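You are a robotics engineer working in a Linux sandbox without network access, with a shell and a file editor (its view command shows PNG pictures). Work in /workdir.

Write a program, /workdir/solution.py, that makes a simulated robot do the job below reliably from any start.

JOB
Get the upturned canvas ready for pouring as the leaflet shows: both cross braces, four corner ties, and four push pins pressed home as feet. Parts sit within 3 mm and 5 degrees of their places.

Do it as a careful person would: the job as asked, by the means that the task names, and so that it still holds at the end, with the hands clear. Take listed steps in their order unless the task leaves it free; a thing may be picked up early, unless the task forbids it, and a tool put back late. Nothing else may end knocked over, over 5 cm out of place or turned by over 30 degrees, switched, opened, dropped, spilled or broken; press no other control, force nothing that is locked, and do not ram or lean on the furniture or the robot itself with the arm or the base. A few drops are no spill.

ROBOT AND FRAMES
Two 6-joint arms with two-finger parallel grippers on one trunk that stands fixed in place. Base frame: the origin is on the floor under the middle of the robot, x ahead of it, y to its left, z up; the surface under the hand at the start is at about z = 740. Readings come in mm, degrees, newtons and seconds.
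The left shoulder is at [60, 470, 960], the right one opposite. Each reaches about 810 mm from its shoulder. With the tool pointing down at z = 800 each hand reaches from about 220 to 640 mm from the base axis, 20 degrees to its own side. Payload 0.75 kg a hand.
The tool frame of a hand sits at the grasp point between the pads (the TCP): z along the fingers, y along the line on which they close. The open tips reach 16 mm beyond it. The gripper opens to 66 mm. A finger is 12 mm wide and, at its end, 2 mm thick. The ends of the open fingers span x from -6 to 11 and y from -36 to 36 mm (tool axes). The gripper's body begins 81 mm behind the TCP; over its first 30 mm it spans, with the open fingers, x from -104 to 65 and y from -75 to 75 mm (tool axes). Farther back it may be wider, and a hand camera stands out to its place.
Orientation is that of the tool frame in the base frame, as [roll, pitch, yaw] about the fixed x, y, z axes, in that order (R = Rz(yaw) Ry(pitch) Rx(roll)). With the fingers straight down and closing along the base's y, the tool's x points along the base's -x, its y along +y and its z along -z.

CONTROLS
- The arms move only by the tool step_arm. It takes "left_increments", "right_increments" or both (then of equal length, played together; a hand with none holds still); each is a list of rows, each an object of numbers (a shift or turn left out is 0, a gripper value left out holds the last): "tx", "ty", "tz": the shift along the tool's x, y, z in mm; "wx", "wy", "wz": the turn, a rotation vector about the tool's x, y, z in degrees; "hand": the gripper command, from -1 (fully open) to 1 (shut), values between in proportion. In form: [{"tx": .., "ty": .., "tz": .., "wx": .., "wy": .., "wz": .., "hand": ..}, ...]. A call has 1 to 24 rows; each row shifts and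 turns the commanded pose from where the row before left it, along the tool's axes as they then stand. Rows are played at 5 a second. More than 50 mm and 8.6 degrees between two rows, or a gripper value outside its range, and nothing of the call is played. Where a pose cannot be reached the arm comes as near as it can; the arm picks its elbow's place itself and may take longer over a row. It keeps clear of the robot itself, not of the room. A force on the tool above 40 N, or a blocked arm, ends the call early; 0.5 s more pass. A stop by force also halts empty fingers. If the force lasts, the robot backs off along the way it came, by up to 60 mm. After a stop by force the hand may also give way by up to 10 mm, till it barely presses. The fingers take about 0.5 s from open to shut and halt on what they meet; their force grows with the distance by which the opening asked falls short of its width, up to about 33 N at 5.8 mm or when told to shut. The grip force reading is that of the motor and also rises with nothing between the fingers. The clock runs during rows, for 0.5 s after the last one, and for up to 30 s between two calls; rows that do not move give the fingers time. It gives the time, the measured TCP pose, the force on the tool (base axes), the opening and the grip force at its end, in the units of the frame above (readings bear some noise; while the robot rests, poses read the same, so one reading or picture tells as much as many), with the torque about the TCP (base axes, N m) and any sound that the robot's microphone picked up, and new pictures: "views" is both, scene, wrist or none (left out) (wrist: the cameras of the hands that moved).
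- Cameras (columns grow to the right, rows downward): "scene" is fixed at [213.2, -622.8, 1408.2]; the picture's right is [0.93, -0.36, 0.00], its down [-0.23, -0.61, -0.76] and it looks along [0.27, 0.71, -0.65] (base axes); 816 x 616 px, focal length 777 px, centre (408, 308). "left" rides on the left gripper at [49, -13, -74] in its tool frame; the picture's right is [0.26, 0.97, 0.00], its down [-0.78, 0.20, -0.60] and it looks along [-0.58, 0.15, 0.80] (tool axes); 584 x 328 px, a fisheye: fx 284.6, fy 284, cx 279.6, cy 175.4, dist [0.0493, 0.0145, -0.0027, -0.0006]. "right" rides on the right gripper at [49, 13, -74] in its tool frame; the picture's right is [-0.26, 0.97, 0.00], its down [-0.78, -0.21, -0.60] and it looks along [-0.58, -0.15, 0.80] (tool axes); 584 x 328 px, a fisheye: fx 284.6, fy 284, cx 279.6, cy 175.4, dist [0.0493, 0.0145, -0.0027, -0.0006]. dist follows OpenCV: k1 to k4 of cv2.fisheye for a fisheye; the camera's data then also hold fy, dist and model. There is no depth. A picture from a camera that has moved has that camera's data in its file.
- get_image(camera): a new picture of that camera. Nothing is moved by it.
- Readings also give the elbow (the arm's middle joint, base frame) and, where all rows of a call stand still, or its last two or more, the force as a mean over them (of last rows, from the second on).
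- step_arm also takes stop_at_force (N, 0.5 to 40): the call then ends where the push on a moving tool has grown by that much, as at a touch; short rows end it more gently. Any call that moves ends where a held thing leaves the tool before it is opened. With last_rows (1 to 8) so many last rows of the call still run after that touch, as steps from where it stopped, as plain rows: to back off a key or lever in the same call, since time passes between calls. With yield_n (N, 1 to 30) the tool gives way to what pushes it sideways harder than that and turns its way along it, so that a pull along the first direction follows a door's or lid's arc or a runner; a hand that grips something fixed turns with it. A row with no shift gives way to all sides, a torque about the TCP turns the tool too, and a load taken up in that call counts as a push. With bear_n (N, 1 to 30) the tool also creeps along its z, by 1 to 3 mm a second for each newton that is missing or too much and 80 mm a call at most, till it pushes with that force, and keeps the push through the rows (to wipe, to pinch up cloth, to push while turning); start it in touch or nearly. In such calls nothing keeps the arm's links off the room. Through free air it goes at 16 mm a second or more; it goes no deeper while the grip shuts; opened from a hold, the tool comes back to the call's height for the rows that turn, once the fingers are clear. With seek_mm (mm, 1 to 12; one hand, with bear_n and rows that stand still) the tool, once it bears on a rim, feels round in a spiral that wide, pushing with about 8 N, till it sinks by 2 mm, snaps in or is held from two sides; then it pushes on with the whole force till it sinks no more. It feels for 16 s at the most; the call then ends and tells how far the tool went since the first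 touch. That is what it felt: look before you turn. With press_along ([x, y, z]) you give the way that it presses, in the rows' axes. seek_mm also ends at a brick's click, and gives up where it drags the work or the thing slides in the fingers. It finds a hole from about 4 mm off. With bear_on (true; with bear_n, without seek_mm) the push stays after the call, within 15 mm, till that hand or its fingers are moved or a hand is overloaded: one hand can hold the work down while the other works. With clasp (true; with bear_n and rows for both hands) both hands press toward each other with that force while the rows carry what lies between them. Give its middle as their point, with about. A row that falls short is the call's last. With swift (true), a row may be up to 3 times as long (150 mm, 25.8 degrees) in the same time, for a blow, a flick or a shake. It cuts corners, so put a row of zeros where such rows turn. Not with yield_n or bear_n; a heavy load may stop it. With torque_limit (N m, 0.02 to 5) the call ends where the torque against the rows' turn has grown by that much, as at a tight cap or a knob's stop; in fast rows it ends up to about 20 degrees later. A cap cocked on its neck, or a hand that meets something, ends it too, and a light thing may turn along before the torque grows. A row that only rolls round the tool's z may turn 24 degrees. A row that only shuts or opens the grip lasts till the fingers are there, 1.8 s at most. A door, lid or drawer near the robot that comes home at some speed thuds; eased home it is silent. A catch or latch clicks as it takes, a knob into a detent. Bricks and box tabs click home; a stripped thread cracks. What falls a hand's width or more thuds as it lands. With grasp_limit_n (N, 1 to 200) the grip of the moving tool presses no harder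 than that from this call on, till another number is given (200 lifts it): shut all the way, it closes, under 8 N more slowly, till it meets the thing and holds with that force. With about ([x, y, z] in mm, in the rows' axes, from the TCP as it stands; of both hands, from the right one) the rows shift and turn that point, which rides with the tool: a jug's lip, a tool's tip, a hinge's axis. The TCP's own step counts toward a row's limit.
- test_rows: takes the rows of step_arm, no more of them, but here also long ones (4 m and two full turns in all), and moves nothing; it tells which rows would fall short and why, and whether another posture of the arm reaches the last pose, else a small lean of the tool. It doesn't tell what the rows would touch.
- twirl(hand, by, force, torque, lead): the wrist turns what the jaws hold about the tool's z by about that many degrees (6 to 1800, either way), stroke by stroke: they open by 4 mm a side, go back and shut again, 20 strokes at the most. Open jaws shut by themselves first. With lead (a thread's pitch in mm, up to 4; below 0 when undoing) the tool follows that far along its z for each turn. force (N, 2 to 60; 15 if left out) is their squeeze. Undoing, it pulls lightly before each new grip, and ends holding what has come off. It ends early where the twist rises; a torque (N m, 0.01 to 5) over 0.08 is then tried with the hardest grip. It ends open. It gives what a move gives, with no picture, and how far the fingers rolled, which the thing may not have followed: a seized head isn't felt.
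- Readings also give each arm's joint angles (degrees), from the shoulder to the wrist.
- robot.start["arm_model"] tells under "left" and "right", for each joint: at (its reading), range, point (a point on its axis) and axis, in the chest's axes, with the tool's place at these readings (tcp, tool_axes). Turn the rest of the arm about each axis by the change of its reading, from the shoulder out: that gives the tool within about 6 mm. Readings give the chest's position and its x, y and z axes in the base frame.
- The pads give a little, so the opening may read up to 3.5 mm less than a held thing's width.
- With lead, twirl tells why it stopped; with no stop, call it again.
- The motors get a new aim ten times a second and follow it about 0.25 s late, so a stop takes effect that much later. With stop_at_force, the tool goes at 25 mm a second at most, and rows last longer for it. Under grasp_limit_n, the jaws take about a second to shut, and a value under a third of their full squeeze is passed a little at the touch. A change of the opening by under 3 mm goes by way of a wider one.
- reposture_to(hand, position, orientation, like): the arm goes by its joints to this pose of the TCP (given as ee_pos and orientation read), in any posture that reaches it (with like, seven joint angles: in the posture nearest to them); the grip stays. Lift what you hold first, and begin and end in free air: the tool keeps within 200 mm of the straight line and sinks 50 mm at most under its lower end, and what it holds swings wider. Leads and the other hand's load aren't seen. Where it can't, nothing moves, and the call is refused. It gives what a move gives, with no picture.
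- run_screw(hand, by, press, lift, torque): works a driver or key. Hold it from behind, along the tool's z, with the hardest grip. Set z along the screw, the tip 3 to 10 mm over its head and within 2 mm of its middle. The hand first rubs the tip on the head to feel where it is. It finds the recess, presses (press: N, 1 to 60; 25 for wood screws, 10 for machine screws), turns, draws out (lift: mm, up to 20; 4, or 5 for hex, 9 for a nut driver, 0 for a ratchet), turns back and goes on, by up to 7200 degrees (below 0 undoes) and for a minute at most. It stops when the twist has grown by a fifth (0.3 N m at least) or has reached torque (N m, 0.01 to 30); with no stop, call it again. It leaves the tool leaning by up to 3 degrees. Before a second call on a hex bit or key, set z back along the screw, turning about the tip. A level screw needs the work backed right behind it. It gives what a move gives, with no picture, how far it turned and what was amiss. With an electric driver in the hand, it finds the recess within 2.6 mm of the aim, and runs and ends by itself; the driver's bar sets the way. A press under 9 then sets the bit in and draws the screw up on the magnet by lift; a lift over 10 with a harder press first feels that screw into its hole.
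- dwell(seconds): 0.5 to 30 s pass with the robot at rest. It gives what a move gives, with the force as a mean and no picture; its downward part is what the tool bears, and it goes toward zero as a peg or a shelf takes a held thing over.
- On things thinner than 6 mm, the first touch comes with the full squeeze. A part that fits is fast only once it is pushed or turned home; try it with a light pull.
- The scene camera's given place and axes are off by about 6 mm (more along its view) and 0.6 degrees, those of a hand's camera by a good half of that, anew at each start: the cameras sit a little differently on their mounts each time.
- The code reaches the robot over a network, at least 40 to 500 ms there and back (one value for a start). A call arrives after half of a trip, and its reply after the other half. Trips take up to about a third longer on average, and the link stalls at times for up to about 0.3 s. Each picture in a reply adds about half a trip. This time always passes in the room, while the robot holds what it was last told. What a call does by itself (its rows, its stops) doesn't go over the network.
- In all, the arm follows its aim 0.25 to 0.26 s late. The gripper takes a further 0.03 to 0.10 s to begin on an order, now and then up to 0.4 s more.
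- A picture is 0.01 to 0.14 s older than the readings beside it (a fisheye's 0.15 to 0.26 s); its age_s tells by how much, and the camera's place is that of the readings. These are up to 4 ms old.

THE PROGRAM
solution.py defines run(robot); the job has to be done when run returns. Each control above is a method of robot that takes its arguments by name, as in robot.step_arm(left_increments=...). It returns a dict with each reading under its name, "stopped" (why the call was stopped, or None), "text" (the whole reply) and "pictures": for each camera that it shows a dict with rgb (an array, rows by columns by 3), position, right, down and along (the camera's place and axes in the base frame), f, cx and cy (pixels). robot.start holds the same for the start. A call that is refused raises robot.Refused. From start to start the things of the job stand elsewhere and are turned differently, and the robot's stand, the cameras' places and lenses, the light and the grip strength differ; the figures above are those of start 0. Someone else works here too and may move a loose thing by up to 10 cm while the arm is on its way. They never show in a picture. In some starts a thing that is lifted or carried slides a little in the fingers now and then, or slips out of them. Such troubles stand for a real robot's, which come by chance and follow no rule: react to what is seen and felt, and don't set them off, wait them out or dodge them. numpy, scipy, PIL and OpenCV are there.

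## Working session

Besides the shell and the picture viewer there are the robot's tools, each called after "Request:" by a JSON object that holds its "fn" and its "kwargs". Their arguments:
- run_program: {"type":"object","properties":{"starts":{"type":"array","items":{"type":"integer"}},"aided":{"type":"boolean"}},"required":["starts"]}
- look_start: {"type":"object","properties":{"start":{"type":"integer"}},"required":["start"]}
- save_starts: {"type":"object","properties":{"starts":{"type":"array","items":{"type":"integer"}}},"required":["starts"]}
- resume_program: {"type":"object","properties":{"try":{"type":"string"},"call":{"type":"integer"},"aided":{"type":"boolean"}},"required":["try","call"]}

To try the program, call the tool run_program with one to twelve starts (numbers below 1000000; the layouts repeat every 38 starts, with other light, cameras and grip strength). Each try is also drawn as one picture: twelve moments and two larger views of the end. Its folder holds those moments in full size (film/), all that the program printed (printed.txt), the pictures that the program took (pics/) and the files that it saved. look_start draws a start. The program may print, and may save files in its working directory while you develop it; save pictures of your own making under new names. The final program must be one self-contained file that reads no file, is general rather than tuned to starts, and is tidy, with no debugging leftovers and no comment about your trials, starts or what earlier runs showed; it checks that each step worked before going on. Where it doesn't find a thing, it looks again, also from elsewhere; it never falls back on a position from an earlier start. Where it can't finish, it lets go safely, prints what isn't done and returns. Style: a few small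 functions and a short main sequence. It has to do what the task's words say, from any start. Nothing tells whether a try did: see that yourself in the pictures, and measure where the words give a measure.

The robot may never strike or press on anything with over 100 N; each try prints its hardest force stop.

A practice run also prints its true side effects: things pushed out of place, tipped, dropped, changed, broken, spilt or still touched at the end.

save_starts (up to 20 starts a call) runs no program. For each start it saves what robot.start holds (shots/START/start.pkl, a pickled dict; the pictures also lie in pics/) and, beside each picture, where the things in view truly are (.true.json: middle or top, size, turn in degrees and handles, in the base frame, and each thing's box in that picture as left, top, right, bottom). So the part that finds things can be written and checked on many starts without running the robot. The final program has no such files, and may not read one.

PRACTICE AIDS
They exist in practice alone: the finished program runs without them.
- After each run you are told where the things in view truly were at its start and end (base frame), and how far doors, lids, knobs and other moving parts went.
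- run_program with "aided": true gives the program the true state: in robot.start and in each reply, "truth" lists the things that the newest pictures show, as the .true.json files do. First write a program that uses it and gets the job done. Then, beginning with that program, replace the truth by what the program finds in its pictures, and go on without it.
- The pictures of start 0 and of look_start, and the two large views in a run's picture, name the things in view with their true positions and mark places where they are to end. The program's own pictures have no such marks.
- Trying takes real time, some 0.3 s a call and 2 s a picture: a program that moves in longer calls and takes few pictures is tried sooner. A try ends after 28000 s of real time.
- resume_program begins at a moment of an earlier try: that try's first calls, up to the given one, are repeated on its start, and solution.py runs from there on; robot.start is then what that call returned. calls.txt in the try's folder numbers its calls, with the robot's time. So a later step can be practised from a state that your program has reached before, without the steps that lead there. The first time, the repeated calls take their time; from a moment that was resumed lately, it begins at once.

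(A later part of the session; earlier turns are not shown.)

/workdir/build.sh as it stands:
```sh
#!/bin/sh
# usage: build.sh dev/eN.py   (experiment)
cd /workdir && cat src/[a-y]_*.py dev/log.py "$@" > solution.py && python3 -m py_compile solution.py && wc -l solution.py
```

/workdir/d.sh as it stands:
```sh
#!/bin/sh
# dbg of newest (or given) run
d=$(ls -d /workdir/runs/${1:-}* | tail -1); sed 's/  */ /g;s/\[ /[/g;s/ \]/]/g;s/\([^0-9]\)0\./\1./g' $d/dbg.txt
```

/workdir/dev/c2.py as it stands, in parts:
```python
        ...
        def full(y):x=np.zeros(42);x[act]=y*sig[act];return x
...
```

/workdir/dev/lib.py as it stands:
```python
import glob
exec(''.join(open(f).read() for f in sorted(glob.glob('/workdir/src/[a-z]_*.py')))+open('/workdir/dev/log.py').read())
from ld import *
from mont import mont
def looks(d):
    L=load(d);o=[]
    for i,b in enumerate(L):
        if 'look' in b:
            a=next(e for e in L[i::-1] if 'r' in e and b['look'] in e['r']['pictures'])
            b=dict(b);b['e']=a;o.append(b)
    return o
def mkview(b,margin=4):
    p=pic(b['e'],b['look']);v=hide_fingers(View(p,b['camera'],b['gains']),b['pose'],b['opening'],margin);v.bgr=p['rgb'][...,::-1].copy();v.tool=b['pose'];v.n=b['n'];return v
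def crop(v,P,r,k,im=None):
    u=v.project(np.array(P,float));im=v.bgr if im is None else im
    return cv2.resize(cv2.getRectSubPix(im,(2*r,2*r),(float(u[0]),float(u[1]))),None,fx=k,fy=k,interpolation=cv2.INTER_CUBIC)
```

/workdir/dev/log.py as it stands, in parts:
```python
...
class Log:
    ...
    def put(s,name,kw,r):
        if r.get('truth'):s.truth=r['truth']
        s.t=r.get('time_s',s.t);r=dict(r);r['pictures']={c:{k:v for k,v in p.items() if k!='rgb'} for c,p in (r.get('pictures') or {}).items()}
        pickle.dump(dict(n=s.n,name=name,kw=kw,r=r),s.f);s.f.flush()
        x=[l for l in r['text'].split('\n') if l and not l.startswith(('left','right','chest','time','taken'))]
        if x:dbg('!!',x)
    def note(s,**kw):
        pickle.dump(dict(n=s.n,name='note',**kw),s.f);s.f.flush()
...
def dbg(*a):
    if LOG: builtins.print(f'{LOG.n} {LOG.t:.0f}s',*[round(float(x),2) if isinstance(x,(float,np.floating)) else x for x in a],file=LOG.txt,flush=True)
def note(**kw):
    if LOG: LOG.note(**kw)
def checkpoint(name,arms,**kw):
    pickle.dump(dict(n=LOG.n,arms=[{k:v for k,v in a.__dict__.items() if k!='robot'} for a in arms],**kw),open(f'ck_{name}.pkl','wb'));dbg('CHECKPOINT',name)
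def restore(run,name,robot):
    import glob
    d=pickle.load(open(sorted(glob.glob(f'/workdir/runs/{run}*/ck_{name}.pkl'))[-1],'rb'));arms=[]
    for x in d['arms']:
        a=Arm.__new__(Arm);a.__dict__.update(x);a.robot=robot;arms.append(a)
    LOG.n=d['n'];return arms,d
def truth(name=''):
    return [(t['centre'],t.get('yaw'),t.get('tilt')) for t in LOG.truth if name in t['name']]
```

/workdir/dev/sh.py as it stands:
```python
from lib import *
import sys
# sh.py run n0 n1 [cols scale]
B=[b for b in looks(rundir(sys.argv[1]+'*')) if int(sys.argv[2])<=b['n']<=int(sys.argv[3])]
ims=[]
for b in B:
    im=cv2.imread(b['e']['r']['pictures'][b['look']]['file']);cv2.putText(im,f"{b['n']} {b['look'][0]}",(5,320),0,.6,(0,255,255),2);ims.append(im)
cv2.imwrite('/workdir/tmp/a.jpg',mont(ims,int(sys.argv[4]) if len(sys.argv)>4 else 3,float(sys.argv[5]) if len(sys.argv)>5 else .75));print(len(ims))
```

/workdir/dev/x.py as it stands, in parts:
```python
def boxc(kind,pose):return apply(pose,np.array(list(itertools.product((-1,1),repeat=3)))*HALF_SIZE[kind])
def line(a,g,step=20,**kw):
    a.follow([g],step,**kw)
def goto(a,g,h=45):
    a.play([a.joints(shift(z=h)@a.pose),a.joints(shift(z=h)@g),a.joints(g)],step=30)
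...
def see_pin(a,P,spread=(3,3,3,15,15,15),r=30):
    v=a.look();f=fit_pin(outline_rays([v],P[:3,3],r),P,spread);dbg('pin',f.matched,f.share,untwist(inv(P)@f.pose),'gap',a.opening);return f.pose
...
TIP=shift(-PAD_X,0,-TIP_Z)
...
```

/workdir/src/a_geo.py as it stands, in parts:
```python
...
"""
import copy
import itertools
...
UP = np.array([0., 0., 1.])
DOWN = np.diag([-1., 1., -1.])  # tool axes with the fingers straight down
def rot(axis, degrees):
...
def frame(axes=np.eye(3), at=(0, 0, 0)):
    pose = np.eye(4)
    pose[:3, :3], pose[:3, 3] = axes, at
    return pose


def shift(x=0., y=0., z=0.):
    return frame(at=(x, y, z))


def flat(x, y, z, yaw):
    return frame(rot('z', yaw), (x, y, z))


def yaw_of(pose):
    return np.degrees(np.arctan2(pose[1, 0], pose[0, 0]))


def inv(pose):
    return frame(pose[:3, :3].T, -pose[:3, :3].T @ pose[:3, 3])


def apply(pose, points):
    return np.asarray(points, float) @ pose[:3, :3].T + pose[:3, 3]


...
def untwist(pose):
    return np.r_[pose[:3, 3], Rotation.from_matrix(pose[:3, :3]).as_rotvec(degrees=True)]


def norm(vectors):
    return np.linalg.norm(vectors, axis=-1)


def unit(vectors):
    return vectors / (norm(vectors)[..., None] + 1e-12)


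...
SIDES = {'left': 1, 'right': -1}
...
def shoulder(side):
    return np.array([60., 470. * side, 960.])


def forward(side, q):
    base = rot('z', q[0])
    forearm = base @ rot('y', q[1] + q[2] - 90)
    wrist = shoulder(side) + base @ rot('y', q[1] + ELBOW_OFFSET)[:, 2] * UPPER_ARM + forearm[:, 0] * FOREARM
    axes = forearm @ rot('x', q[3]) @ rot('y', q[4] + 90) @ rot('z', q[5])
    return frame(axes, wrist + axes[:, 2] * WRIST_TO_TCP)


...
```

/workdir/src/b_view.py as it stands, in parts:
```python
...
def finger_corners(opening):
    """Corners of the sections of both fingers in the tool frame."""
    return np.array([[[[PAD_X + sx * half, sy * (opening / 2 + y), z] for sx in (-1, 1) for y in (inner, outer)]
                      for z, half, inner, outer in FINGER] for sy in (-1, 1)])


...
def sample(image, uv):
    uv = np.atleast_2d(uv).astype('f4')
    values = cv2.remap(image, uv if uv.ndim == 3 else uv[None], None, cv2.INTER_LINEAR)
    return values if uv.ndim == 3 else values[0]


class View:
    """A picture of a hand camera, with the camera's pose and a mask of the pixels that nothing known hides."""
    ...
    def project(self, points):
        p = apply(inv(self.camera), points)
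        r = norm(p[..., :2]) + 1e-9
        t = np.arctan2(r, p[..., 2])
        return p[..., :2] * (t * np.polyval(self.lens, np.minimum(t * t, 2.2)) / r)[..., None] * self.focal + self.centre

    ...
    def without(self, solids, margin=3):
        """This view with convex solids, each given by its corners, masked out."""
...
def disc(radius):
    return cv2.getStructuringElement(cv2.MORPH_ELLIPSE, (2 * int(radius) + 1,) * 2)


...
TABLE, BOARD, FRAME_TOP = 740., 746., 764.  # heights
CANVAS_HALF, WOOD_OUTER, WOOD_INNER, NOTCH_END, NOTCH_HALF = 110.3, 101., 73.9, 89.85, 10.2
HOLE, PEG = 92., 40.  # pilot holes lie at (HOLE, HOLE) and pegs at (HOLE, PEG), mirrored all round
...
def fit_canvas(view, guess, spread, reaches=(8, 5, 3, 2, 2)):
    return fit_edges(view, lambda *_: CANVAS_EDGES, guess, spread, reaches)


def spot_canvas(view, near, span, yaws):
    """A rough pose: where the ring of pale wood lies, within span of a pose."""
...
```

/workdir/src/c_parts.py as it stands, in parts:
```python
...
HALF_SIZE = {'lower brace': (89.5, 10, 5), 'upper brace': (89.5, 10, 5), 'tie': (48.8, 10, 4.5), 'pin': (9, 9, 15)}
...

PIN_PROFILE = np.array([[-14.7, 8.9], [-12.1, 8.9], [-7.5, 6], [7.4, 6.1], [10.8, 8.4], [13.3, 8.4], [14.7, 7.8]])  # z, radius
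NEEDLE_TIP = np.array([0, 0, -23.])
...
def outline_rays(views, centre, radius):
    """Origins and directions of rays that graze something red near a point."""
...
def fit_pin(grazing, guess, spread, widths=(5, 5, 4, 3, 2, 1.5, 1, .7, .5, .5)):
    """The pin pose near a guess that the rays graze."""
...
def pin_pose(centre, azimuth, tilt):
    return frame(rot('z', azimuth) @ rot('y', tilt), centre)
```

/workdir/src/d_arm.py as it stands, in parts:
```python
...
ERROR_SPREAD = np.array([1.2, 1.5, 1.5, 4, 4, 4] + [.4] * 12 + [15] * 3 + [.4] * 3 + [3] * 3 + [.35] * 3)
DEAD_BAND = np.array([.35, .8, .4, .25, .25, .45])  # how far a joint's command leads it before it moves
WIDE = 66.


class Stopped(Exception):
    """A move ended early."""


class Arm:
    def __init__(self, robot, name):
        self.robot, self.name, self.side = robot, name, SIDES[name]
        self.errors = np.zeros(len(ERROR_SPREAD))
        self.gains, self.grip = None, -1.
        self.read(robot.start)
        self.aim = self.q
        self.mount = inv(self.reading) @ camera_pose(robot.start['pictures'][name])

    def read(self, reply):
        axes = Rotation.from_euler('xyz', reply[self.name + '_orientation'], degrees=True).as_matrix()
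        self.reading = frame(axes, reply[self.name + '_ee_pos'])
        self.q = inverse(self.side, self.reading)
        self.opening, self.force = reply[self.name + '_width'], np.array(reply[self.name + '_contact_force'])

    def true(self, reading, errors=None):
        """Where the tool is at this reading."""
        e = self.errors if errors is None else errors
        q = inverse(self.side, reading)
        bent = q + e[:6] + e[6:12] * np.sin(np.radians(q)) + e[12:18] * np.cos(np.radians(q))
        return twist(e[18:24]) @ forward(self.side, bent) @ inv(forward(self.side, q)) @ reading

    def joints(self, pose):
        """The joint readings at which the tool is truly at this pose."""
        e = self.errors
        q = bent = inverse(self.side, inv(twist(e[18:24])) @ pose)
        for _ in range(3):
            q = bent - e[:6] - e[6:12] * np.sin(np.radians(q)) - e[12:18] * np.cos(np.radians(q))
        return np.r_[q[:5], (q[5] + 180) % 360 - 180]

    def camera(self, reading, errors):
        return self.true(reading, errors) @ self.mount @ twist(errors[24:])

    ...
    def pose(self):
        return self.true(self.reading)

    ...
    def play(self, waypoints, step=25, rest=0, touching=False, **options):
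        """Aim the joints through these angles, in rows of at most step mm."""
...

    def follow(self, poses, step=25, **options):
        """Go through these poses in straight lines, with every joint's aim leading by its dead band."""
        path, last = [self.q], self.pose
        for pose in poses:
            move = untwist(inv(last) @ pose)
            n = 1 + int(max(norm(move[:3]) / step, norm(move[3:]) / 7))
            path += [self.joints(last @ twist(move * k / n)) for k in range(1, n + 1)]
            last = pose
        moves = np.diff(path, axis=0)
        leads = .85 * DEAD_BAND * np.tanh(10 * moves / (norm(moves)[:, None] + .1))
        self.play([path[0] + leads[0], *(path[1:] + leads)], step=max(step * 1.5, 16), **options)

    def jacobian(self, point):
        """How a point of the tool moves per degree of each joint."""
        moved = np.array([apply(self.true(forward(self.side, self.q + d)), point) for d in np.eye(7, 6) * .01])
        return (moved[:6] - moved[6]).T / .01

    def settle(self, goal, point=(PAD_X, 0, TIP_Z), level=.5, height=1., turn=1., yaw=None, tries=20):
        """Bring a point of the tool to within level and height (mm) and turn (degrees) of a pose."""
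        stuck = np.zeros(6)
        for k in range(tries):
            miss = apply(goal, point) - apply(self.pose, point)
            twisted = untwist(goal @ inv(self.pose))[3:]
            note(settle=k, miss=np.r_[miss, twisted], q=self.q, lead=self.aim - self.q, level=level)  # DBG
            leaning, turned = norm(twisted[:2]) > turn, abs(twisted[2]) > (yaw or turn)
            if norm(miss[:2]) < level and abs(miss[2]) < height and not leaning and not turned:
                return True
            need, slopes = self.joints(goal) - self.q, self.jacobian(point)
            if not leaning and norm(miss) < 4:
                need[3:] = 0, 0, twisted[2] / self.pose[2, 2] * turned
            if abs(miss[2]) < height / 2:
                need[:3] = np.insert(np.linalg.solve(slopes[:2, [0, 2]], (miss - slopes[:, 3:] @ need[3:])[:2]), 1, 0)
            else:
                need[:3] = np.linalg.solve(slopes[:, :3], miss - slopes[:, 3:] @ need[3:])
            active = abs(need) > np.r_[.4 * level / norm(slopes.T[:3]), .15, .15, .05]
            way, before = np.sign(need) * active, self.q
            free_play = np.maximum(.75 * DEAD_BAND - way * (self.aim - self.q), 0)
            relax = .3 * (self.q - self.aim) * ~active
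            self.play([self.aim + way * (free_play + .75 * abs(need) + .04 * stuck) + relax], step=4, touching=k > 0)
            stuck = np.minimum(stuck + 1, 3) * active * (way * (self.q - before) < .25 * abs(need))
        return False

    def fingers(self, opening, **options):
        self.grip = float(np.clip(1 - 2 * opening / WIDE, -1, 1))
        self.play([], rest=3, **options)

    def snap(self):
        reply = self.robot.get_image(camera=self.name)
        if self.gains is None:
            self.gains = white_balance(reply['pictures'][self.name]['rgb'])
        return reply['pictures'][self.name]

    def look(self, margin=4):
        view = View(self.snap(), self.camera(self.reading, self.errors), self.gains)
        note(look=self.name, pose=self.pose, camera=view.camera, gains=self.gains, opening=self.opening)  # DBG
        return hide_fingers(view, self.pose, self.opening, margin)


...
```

View /workdir/tmp/a.jpg

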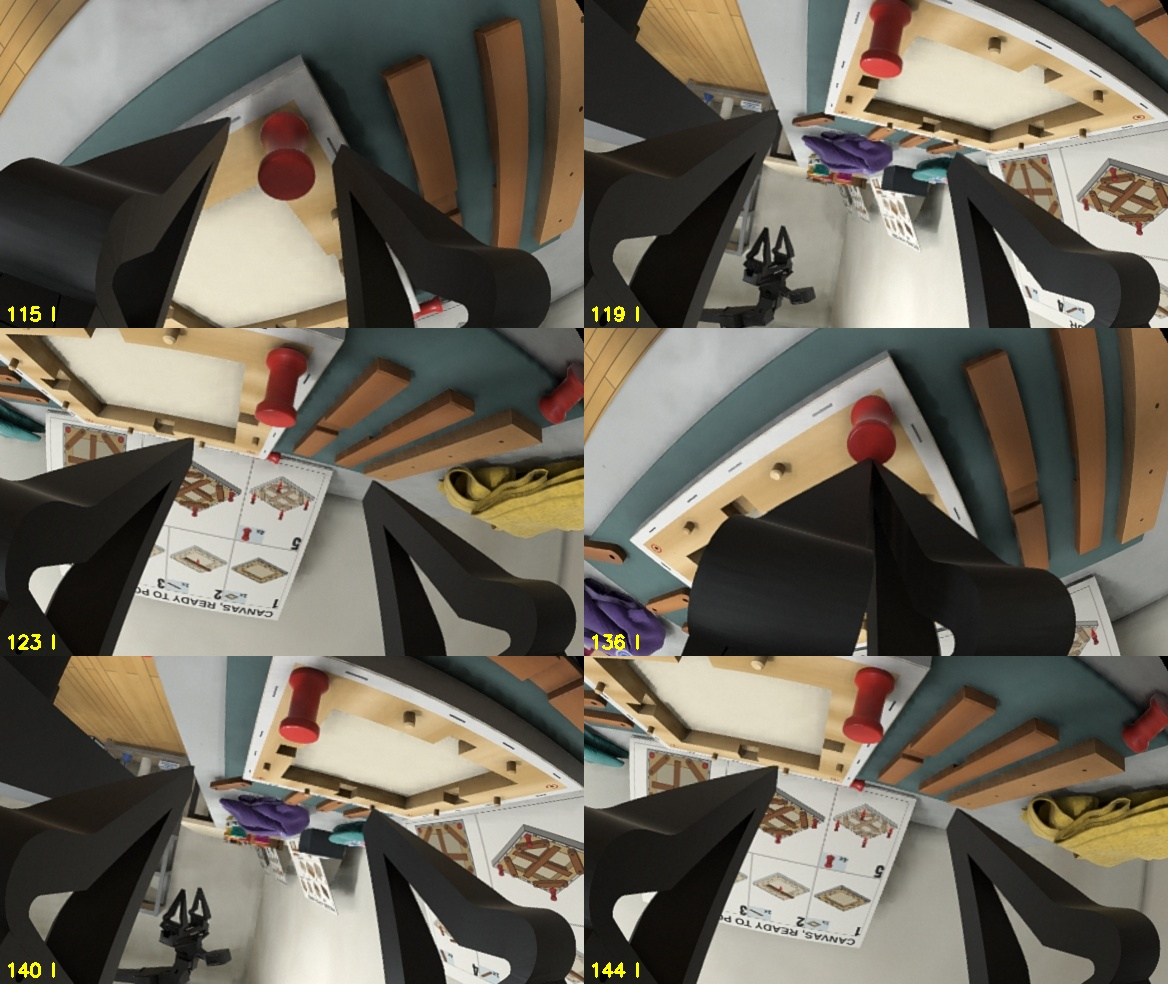

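```bash
cd /workdir
python3 - <<'E'
s=open('src/d_arm.py').read()
s=s.replace("[.35, .8, .4, .25, .25, .45])","[.35, .8, .35, .15, .12, .4])")
s=s.replace("WIDE = 66.","STIFFNESS = np.array([1.7, 3.7, 8, 1.2, 1.8, .15])  # N m per degree\nWIDE = 66.")
s=s.replace('''    def settle(''','''    def bearing(self, pose, point, force):
        """The aim at which a point of the tool, in this pose, bears down with a force."""
        return self.joints(pose) - np.degrees(self.jacobian(point)[2]) / 1000 * force / STIFFNESS

    def settle(''')
open('src/d_arm.py','w').write(s)
s=open('src/c_parts.py').read()
s=s.replace("[[-14.7, 8.9], [-12.1, 8.9], [-7.5, 6], [7.4, 6.1], [10.8, 8.4], [13.3, 8.4], [14.7, 7.8]]","[[-14.5, 8.75], [-12, 8.75], [-7.5, 6], [7.4, 6], [10.7, 8.25], [13.3, 8.25], [14.5, 7.7]]").replace("-23.]","-23.5]")
s+='''def needle_sign(view, pose):
    """How much a thin ridge stands out where the needle would be."""
    across = unit(np.cross(pose[:3, 2], pose[:3, 3] - view.camera[:3, 3]))
    axis = apply(pose, np.outer(np.arange(-21, -16, .5), UP))
    uv = view.project(axis[:, None] + np.arange(-4, 4.1, .25)[:, None] * across)
    usable = ((sample(view.clear, uv) > .99) & (sample(view.red, uv) < .12)).all(1)
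    if usable.sum() < 3:
        return 0
    strip = np.log(sample(view.light, uv))[usable]
    left, middle, right = strip[:, :-14], strip[:, 7:-7], strip[:, 14:]
    ridge = middle - np.clip(middle, np.minimum(left, right), np.maximum(left, right))
    return np.median(abs(ridge), 0).max()


'''
open('src/c_parts.py','w').write(s)
s=open('dev/log.py').read().replace("'time','taken'","'time','taken','stops so'");open('dev/log.py','w').write(s)
E
cat >> dev/x.py <<'E'
def find_pin(a,c,z=None):
    v=a.look();g=outline_rays([v],c,30)
    F=[fit_pin(g,pin_pose(c,az,90),(1,8,8,40,3,1)) for az in range(0,360,45)]
    f=max(F,key=lambda f:f.matched);f2=fit_pin(g,f.pose@frame(rot('x',180)),(1,8,8,40,3,1))
    s=[needle_sign(v,x.pose) for x in (f,f2)];dbg('find',f.share,f2.share,np.array(s))
    f=f if s[0]>s[1] else f2;dbg(' at',f.pose[:3,3],f.pose[:3,2]);return f.pose
def pin_grip(P,pitch,along,flip=0,floor=1.2):
    n=-P[:3,2];az=np.degrees(np.arctan2(n[1],n[0]))
    p=np.radians(pitch);d=min(6.5,(8.6-floor-4.5*np.sin(p))/np.cos(p))
    return frame(rot('z',az)@rot('y',-pitch)@DOWN@rot('z',flip),P[:3,3]+n*along)@shift(z=d)@TIP
def take(a,P,g):
    a.grip=1-2*34/66
    goto(a,shift(z=20)@g,10);line(a,shift(z=2)@g,6);a.settle(g,level=.8,height=.8,turn=1.5,tries=10)
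    held=inv(a.pose)@P;a.fingers(0);a.play([],rest=2);dbg('closed',a.opening,untwist(inv(g)@a.pose))
    line(a,shift(z=45)@a.pose,10);return inv(a.pose)@see_pin(a,a.pose@held,(1,1,2,4,4,1)),held
E
cat > dev/e10.py <<'E'
def run(robot):
    robot=Log(robot);arms,d=restore('011','cal',robot);L,R=arms;C,W=d['C'],d['W'];a=L
    T=lambda:dbg('  truth',[t for t in truth('pin') if t[0][0]<560 and t[0][1]<260],truth('canvas'))
    def hover(c,yaw):
        a.grip=-1;g=frame(rot('z',yaw)@DOWN,c+[0,0,35])@TIP;goto(a,g,25);a.play([],rest=1)
    c=apply(W,[268,136,748.6]);hover(c,-44);P=find_pin(a,c)
    g=min([pin_grip(P,0,0,f) for f in (0,180)],key=lambda g:abs(a.joints(g)[5]))
    held,_=take(a,P,g);T()
    stage=apply(C,[-5,5,747-764+8.6]);Q=pin_pose(stage,-50+180,90)
    def lay(held):
        g=max([Q@frame(rot('z',r))@inv(held) for r in range(360)],key=lambda g:-g[2,2])
        goto(a,shift(z=30)@g,10);line(a,shift(z=2)@g,6);a.settle(g,level=1.5,height=.7,turn=1.5,tries=8);dbg('lay',(a.pose@held)[:3,3]-stage,a.force);T()
        a.fingers(24);a.look();T();a.fingers(34);line(a,shift(z=25)@a.pose,8)
        hover(stage,20);P=find_pin(a,stage);T();return P
    for pitch,along in ((30,1),(45,2),(38,1)):
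        P=lay(held);dbg('PITCH',pitch)
        held,h0=take(a,P,pin_grip(P,pitch,along,180));T()
    checkpoint('pitched',arms,C=C,W=W,held=held,h0=h0)
    S=flat(92,92,14.5,0)
    S=min([S@frame(rot('z',r)) for r in range(0,360,5)],key=lambda S:norm(a.joints(C@S@inv(held))[[3,5]])+abs(a.joints(C@S@inv(held))[4]))
    rel=lambda:np.r_[apply(inv(C@S)@a.pose@held,NEEDLE_TIP)-NEEDLE_TIP,untwist(inv(C@S)@a.pose@held)[3:5]]
    goto(a,shift(z=25)@C@S@inv(held),50);dbg(a.q)
    def look():
        nonlocal C
        v=a.look();P=a.pose@held
        c=fit_canvas(v.without([boxc('pin',P)]),C,[3,3,1,.1,.1,.5]);C=c.pose
        f=fit_pin(outline_rays([v],P[:3,3],25),P,(1,1,2,4,4,1))
        dbg('  look',c.matched,rel(),f.share,untwist(inv(P)@f.pose));T()
    look();tip=apply(held,NEEDLE_TIP)
    line(a,shift(z=13)@C@S@inv(held),4);a.settle(shift(z=11.5)@C@S@inv(held),tip,level=.6,height=1,turn=1,tries=12);look()
    checkpoint('pitchhover',arms,C=C,W=W,held=held,S=S)
    for z,F in ((9,3),(8,7),(6,11),(4,15),(2,19),(0,23),(0,27)):
        a.play([a.bearing(shift(z=z)@C@S@inv(held),tip,F)],step=3,touching=True);dbg('press',F,rel(),a.force)
        if F in(3,11,19,27):look()
    a.play([a.q.copy()],touching=True,step=5);dbg(a.force);a.fingers(34);line(a,shift(z=30)@a.pose,8);look()
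E
./build.sh dev/x.py dev/e10.py
```

```text
755 solution.py
```

Request:
{"fn": "resume_program", "kwargs": {"try": "011_start16", "call": 40, "aided": true}}

```text
start 16: the program crashed; ended at 240 s after 67 calls; force stops 0; side effects: none; picture: runs/016_start16/film.png
truly, at the start (base frame, mm): upturned canvas middle [435.0, 52.0, 759.0], turned -90.0 degrees; cross brace middle [435.0, 198.0, 751.0], turned 180.0 degrees; cross brace middle [435.0, 246.0, 751.0], turned 180.0 degrees; corner tie middle [309.0, -162.0, 750.0], turned -122.0 degrees; corner tie middle [409.0, -146.0, 750.0], turned -92.0 degrees; corner tie middle [461.0, -146.0, 750.0], turned -89.0 degrees; corner tie middle [513.0, -146.0, 750.0], turned -94.0 degrees; red push pin middle [268.0, 136.0, 749.0], turned 136.0 degrees; red push pin middle [409.0, 296.0, 767.0], turned 90.0 degrees; red push pin middle [294.0, 275.0, 751.0], turned -77.0 degrees; red push pin middle [582.0, 172.0, 749.0], turned 176.0 degrees; prep board middle [435.0, 52.0, 748.0], turned -90.0 degrees; yellow t-shirt middle [412.0, 430.0, 763.0], its own corners (two of the hem, then the upper outer ends) [[321.0, 439.0, 742.0], [370.0, 361.0, 755.0], [437.0, 329.0, 751.0], [410.0, 537.0, 741.0]], the middle of its top edge [503.0, 366.0, 754.0], 24% lying open; purple t-shirt middle [399.0, -347.0, 761.0], its own corners (two of the hem, then the upper outer ends) [[356.0, -355.0, 745.0], [342.0, -328.0, 742.0], [385.0, -392.0, 741.0], [342.0, -274.0, 741.0]], the middle of its top edge [438.0, -358.0, 746.0], 27% lying open; leaflet middle [693.0, 52.0, 873.0], turned -90.0 degrees
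truly, at the end (base frame, mm): upturned canvas middle [434.0, 55.0, 759.0], turned -90.0 degrees; cross brace middle [435.0, 198.0, 751.0], turned -180.0 degrees; cross brace middle [435.0, 246.0, 751.0], turned -180.0 degrees; corner tie middle [309.0, -162.0, 750.0], turned -122.0 degrees; corner tie middle [409.0, -146.0, 750.0], turned -92.0 degrees; corner tie middle [461.0, -146.0, 750.0], turned -89.0 degrees; corner tie middle [513.0, -146.0, 750.0], turned -94.0 degrees; red push pin middle [428.0, 60.0, 758.0], turned -138.0 degrees; red push pin middle [409.0, 296.0, 767.0], turned 90.0 degrees; red push pin middle [293.0, 276.0, 751.0], turned -78.0 degrees; red push pin middle [582.0, 172.0, 749.0], turned 176.0 degrees; leaflet middle [693.0, 52.0, 873.0], turned -90.0 degrees; prep board middle [435.0, 52.0, 748.0], turned -90.0 degrees; purple t-shirt middle [399.0, -347.0, 761.0], its own corners (two of the hem, then the upper outer ends) [[356.0, -355.0, 745.0], [342.0, -328.0, 742.0], [385.0, -392.0, 741.0], [342.0, -274.0, 741.0]], the middle of its top edge [438.0, -358.0, 746.0], 27% lying open; teal paint jar middle [350.0, -550.0, 772.0], turned -100.0 degrees; folded teal t-shirt middle [656.0, -324.0, 750.0], turned -91.0 degrees
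Traceback (most recent call last):
  File "solution.py", line 736, in run
    P=lay(held);dbg('PITCH',pitch)
  File "solution.py", line 732, in lay
    goto(a,shift(z=30)@g,10);line(a,shift(z=2)@g,6);a.settle(g,level=1.5,height=.7,turn=1.5,tries=8);dbg('lay',(a.pose@held)[:3,3]-stage,a.force);T()
                             ~~~~^^^^^^^^^^^^^^^^^^
  File "solution.py", line 678, in line
    a.follow([g],step,**kw)
    ~~~~~~~~^^^^^^^^^^^^^^^
  File "solution.py", line 513, in follow
    self.play([path[0] + leads[0], *(path[1:] + leads)], step=max(step * 1.5, 16), **options)
    ~~~~~~~~~^^^^^^^^^^^^^^^^^^^^^^^^^^^^^^^^^^^^^^^^^^^^^^^^^^^^^^^^^^^^^^^^^^^^^^^^^^^^^^^^
  File "solution.py", line 497, in play
    raise Stopped(reply['stopped'])
<run_path>.Stopped: stopped in row 16 (left hand): the arm was blocked; the commanded pose is now the measured one
```

```bash
cd /workdir; ./d.sh | cut -c1-200; cd dev; python3 sh.py 016 0 999 4 .6
```

```text
43 106s find .92 .86 [. .03]
43 106s at [274.88 127.73 748.11] [.69 .72 .01]
50 118s closed 10.9 [1.06 1.72 -.74 -.16 -.21 .59]
52 120s pin 53.97 .63 [-1.23 .05 1.55 3.01 .8 .] gap 10.9
52 120s truth [([270.0, 136.0, 796.0], 132.0, 92)] [([435.0, 52.0, 759.0], -90.0, 0)]
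62 135s lay [1.32 -.71 1.99] [-.3 1.2 15.2]
62 135s truth [([429.0, 58.0, 757.0], -139.0, 92)] [([435.0, 52.0, 759.0], -90.0, 0)]
64 137s truth [([429.0, 58.0, 757.0], -138.0, 91), ([425.0, -615.0, 772.0], -87.0, 0)] [([435.0, 52.0, 759.0], -90.0, 0)]
69 145s find .85 .81 [.14 .]
69 145s at [441.8 47.29 754.91] [.66 -.75 .02]
69 145s truth [([429.0, 58.0, 758.0], -138.0, 91)] [([435.0, 53.0, 759.0], -90.0, 0)]
69 145s PITCH 30
102 225s closed .0 [298.32 -29.44 -.43 6.32 12.79 5.39]
104 227s pin 0 0 [. . . . . .] gap .0
104 227s truth [([428.0, 60.0, 758.0], -138.0, 91)] [([434.0, 55.0, 759.0], -90.0, 0)]
107 240s !! ['stopped in row 16 (left hand): the arm was blocked; the commanded pose is now the measured one']
5
```

View /workdir/tmp/a.jpg

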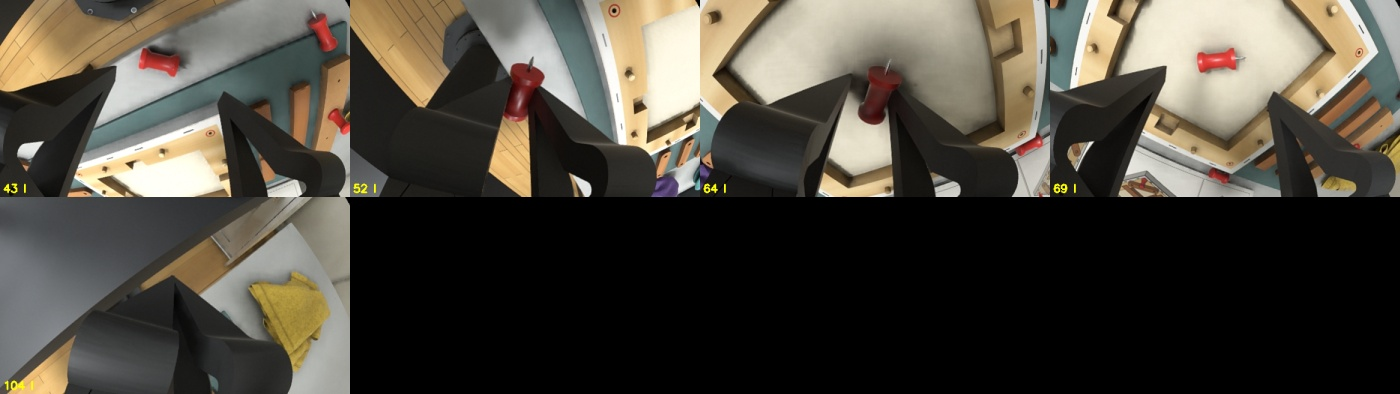

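```bash
cd /workdir && python3 - <<'E'
s=open('src/d_arm.py').read()
a=s.index('    def follow(');b=s.index('    def jacobian(')
s=s[:a]+'''    def follow(self, waypoints, step=25, **options):
        """Go through these joint angles, with every joint's aim leading by its dead band."""
        moves = np.diff([self.q, *waypoints], axis=0)
        leads = .85 * DEAD_BAND * np.tanh(6 * moves / (norm(moves)[:, None] + 1))
        ahead = [q - .8 * move + lead if k == 0 else q + lead
                 for q, move, lead in zip(waypoints, moves, leads) if norm(move) > .05 for k in (0, 1)]
        self.play(ahead, step, **options)

    def move(self, pose, step=15, **options):
        self.follow([self.joints(pose)], step, **options)

'''+s[b:]
s=s.replace('''class Stopped(Exception):
    """A move ended early."""''','''class Trouble(Exception):
    """A step did not go as planned."""''').replace("raise Stopped","raise Trouble")
s=s.replace("self.gains, self.grip = None, -1.","self.gains, self.grip, self.parked = None, -1., False")
s=s.replace('''        view = View(self.snap(), self.camera(self.reading, self.errors), self.gains)
        note(look=self.name, pose=self.pose, camera=view.camera, gains=self.gains, opening=self.opening)  # DBG
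''','''        view = View(self.snap(), self.camera(self.reading, self.errors), self.gains)
        note(look=self.name, pose=self.pose, camera=view.camera, gains=self.gains, opening=self.opening, reading=self.reading)  # DBG
''')
open('src/d_arm.py','w').write(s)
E
git init -q . 2>/dev/null; rm -rf .git; mkdir -p old; mv src/e_cal.py old/
cat > src/e_bench.py <<'E'
# ---------------------------------------------------------------- what stands where, and moving clear of it

GRID, GRID_CENTRE, GRID_HALF = 2., shift(460, 60, 0), (320, 520)  # maps of the bench: step, middle and extent
BOARD_HALF, HOLDER, HOLDER_HALF = (135, 265, 3), shift(0, 244, 8.5), (104, 15, 5.5)
LEAFLET_HALF, LEAFLET_SLOPE = (150, 210, 1), 62.


def box_corners(pose, half):
    return apply(pose, np.array(list(itertools.product((-1, 1), repeat=3))) * half)


def box_skin(pose, half, step):
    """Points all over the faces of a box."""
    spans = [np.linspace(-h, h, 2 + int(2 * h / step)) for h in half]
    faces = [np.meshgrid(*[span[[0, -1]] if i == k else span for i, span in enumerate(spans)]) for k in range(3)]
    return apply(pose, np.vstack([np.reshape(face, (3, -1)).T for face in faces]))


@functools.lru_cache
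def hand_points(opening):
    """Points on the fingers, the two camera housings, the body and the wrist, in the tool frame."""
    points = []
    for finger in finger_corners(opening):
        for low, high, n in zip(finger, finger[1:], (16, 2, 2, 3)):
            sections = np.linspace(low, high, n)
            points.append(np.linspace(sections[:, [0, 1, 0, 2]], sections[:, [2, 3, 1, 3]], 5).reshape(-1, 3))
    blocks = [((54, 0, -86), (11, 26, 11)), ((-79, 0, -119), (27, 24, 21)), ((0, 0, -91), (33, 75, 13)),
              ((0, 0, -170), (35, 35, 65))]
    return np.vstack(points + [box_skin(shift(*middle), half, 15) for middle, half in blocks])


def cells(points):
    """Rows and columns of points in the maps."""
    at = np.clip(points[..., :2] - GRID_CENTRE[:2, 3] + GRID_HALF, 0, np.multiply(2, GRID_HALF)) / GRID + .5
    return at[..., 1].astype(int), at[..., 0].astype(int)


def cell_place(col, row):
    return np.array([col, row]) * GRID - GRID_HALF + GRID_CENTRE[:2, 3]


@dataclass(eq=False)
class Part:
    kind: str
    pose: np.ndarray

    def box(self, grow=0):
        return self.pose, np.add(HALF_SIZE[self.kind], grow)


class Bench:
    """The arms, and all that is known of the things on the table."""

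    def __init__(self, robot):
        self.arms = [Arm(robot, name) for name in SIDES]
        self.canvas = self.board = self.leaflet = None
        self.cloth = np.full(np.add(cells(np.full(2, 1e4)), 1), TABLE, 'f4')
        self.loose, self.fitted = [], []
        self.redraw()

    def fitted_parts(self):
        return [Part(slot.kind, self.canvas @ slot.pose) for slot in self.fitted]

    def boxes(self, but):
        boxes = [part.box() for part in self.loose + self.fitted_parts() if part is not but]
        if self.canvas is not None:
            for side in (self.canvas @ frame(rot('z', turn)) for turn in range(0, 360, 90)):
                boxes.append((side @ shift(HOLE, 0, -1), (CANVAS_HALF - HOLE, CANVAS_HALF, 1)))
                boxes += [(side @ shift(HOLE, y, 4), (3, 3, 4)) for y in (-PEG, PEG)]
        if self.board is not None:
            boxes += [(self.board, BOARD_HALF), (self.board @ HOLDER, HOLDER_HALF)]
        return boxes + ([] if self.leaflet is None else [(self.leaflet, LEAFLET_HALF)])

    def redraw(self, but=None):
        """Map the heights of everything but one part, as they are and widened by several margins."""
        heights = self.cloth.copy()
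        for box in self.boxes(but):
            points = box_skin(*box, 1.4)
            np.maximum.at(heights, cells(points), points[:, 2].astype('f4'))
        self.heights = {margin: cv2.dilate(heights, disc(margin / GRID)) for margin in (0, 2, 6, 14)}

    def headroom(self, points, margin):
        return (points[:, 2] - self.heights[margin][cells(points)]).min()


def strain(arm, pose):
    """How awkward a pose is for an arm: 0 is easy, infinite is out of reach."""
    q = arm.joints(pose)
    spare = np.array([q[2] - 38, q[4] - 16, 120 - q[4], 2 * (68 - q[1]), 135 - abs(q[3]), 3 * (170 - abs(q[5]))])
    return np.inf if spare.min() < 0 else (np.maximum(1 - spare / 22, 0) ** 2).sum() * 6


def travel(bench, arm, goal, load=np.zeros((0, 3)), **options):
    """Go up, across and down to a pose, as low as is clear. The other arm first gets out of the way."""
    for other in bench.arms:
        if other is not arm:
            park(bench, other)
    arm.parked = False
    cross(bench, arm, goal, load, **options)


def cross(bench, arm, goal, load=np.zeros((0, 3)), **options):
    body = np.vstack([hand_points(round(arm.opening)), hand_points(round(WIDE * (1 - arm.grip) / 2)), load])
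    for level in np.arange(TABLE + 20, TABLE + 200, 8):
        ends = [arm.joints(shift(z=max(0, level - apply(pose, body)[:, 2].min())) @ pose) for pose in (arm.pose, goal)]
        way = np.linspace(*ends, 2 + int(np.abs((ends[1] - ends[0]) * [1, 1, 1, .4, .4, .2]).max()))
        if all(bench.headroom(apply(arm.true(forward(arm.side, q)), body), 14) > 10 for q in way):
            break
    dbg('cross', arm.name, level, ends[1])
    arm.follow([*ends, arm.joints(goal)], 30 if len(load) else 42, **options)


def park(bench, arm):
    if not arm.parked:
        cross(bench, arm, frame(rot('z', -25 * arm.side) @ DOWN, (270, 390 * arm.side, 960)))
        arm.parked = True


def aimed(bench, arm, target, lean, sideways, roll, distance, floor=0.):
    """A pose that shows a target in the clear part of the picture, drawn back as far as reach and room ask."""
    out = target - shoulder(arm.side)
    axes = rot('z', np.degrees(np.arctan2(out[1], out[0]))) @ rot('y', -lean) @ rot('x', sideways) @ DOWN @ rot('z', roll)
    pose = frame(axes, target - axes @ apply(arm.mount, distance * unit(np.array([0, -.3, 1]))))
    pose[2, 3] = max(pose[2, 3], floor)
    for _ in range(80):
        if bench.headroom(apply(pose, hand_points(WIDE)), 14) < 12:
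            pose[2, 3] += 4
        elif arm.joints(pose)[2] < 45:
            pose[:2, 3] -= 5 * unit(out[:2])
    return pose


E
cat > src/f_cal.py <<'E'
# ---------------------------------------------------------------- calibrating the arms on the canvas

# Tool attitudes for calibration: lean away from the shoulder, lean sideways, roll, camera's distance.
CALIBRATION_VIEWS = [(0, 0, 0, 270), (20, 20, -50, 200), (25, 0, -110, 240), (40, -10, -155, 190), (15, -25, -40, 180),
                     (10, 25, 30, 190), (25, -15, 80, 170), (40, 10, 150, 210), (15, 0, 0, 150)]


def solve_errors(arms, shots, canvas):
    """Fit the arms' errors and the canvas's place to the shots. Gives that place and the worst misfit."""
    def unpack(x):
        return flat(x[0], x[1], FRAME_TOP, x[2]), dict(zip(arms, x[3:].reshape(len(arms), -1) * ERROR_SPREAD))

    def misfits(x):
        place, errors = unpack(x)
        return np.concatenate([weight @ untwist(inv(seen) @ inv(arm.camera(reading, errors[arm])) @ place)
                               for arm, reading, seen, weight, _ in shots] + [x[3:]])

    first = np.concatenate([canvas[:2, 3], [yaw_of(canvas)]] + [arm.errors / ERROR_SPREAD for arm in arms])
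    result = least_squares(misfits, first, max_nfev=4, x_scale=100.)
    canvas, errors = unpack(result.x)
    for arm in arms:
        arm.errors = errors[arm]
    return canvas, np.abs(result.fun).max()


def search_canvas(view, near):
    """The canvas in a picture, close to a pose or else anywhere round it; None if it isn't there."""
    for span, yaws in ((48, (-5, 0, 5)), (160, range(-42, 43, 6))):
        fits = [fit_canvas(view, spot_canvas(view, near @ shift(z=dz), span, yaws), [20] * 3 + [6] * 3,
                           (20, 12, 12, 8, 6, 4, 3, 2, 2)) for dz in (0, -15, 15)]
        fit = max(fits, key=lambda f: f.matched)
        dbg('calshot', fit.matched, fit.share, untwist(fit.pose))
        if fit.matched > 180 and fit.share > .55:
            return fit
    return None


def calibrate(bench):
    """Look at the canvas from many sides. Gives the views if they agree with one another, else None."""
    canvas, shots, worst = shift(z=FRAME_TOP) @ GRID_CENTRE @ shift(-25, -60), [], np.inf
    for arm in bench.arms:
        arm.errors = 0 * arm.errors
    for arm, attitude in itertools.product(bench.arms, CALIBRATION_VIEWS):
        pose = aimed(bench, arm, canvas[:3, 3], *attitude, floor=FRAME_TOP + 90)
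        if strain(arm, pose) == np.inf:
            dbg('skip', attitude, arm.joints(pose))
            continue
        travel(bench, arm, pose, rest=1)
        view = arm.look(margin=12)
        fit = search_canvas(view, canvas)
        if fit:
            noise = np.linalg.inv(fit.information) * 4 + np.diag(np.square([.4] * 3 + [.12] * 3))
            shots.append((arm, arm.reading, inv(view.camera) @ fit.pose, np.linalg.cholesky(np.linalg.inv(noise)).T, view))
            canvas, worst = solve_errors(bench.arms, shots, canvas)
    dbg('cal', untwist(canvas), worst, len(shots))
    if worst > 6 or min(sum(shot[0] is arm for shot in shots) for arm in bench.arms) < 5:
        return None
    for arm, reading, _, _, view in shots:
        view.camera = arm.camera(reading, arm.errors)
    bench.canvas = canvas
    return [shot[-1] for shot in shots]


E
cat >> dev/log.py <<'E'
def ckpt(name,bench,**kw):
    d=dict(bench.__dict__);d.pop('arms');d.pop('heights')
    d['loose']=[dict(p.__dict__) for p in bench.loose];d['fitted']=[SLOTS.index(s) for s in bench.fitted]
    checkpoint(name,bench.arms,bench=d,**kw)
def rest(run,name,robot):
    arms,d=restore(run,name,robot);b=Bench.__new__(Bench);b.__dict__.update(d['bench']);b.arms=arms
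    b.loose=[Part(**p) for p in b.loose];b.fitted=[SLOTS[i] for i in b.fitted];b.redraw();return b
E
sed -i 's/^import copy$/import copy\nimport functools/' src/a_geo.py
sed -i "s/    LOG.n=d\['n'\];return arms,d/    if LOG:LOG.n=d['n']\n    return arms,d/" dev/log.py
cat > dev/e11.py <<'E'
SURVEY=[('left',(-140,40),(0,0,60)),('left',(-110,240),(0,0,-20)),('left',(20,200),(10,0,-70)),('left',(170,290),(20,0,-100)),('left',(150,80),(20,0,-30)),
        ('right',(-140,-60),(0,0,-60)),('right',(-70,-210),(0,0,30)),('right',(80,-210),(10,0,70)),('right',(150,-40),(20,0,30))]
def run(robot):
    robot=Log(robot);b=Bench(robot)
    V=calibrate(b)
    b.leaflet=frame(rot('y',-LEAFLET_SLOPE),b.canvas[:3,3]+[115,100,-24])@shift(150);b.redraw()
    ckpt('cal',b)
    for n,t,att in SURVEY:
        a=b.arms[n=='right'];g=aimed(b,a,b.canvas[:3,3]+[*t,-12],*att,230);dbg(n,t,strain(a,g))
        if strain(a,g)<np.inf:travel(b,a,g,rest=1);a.look()
    ckpt('survey',b)
E
./build.sh dev/e11.py
```

```text
819 solution.py
```

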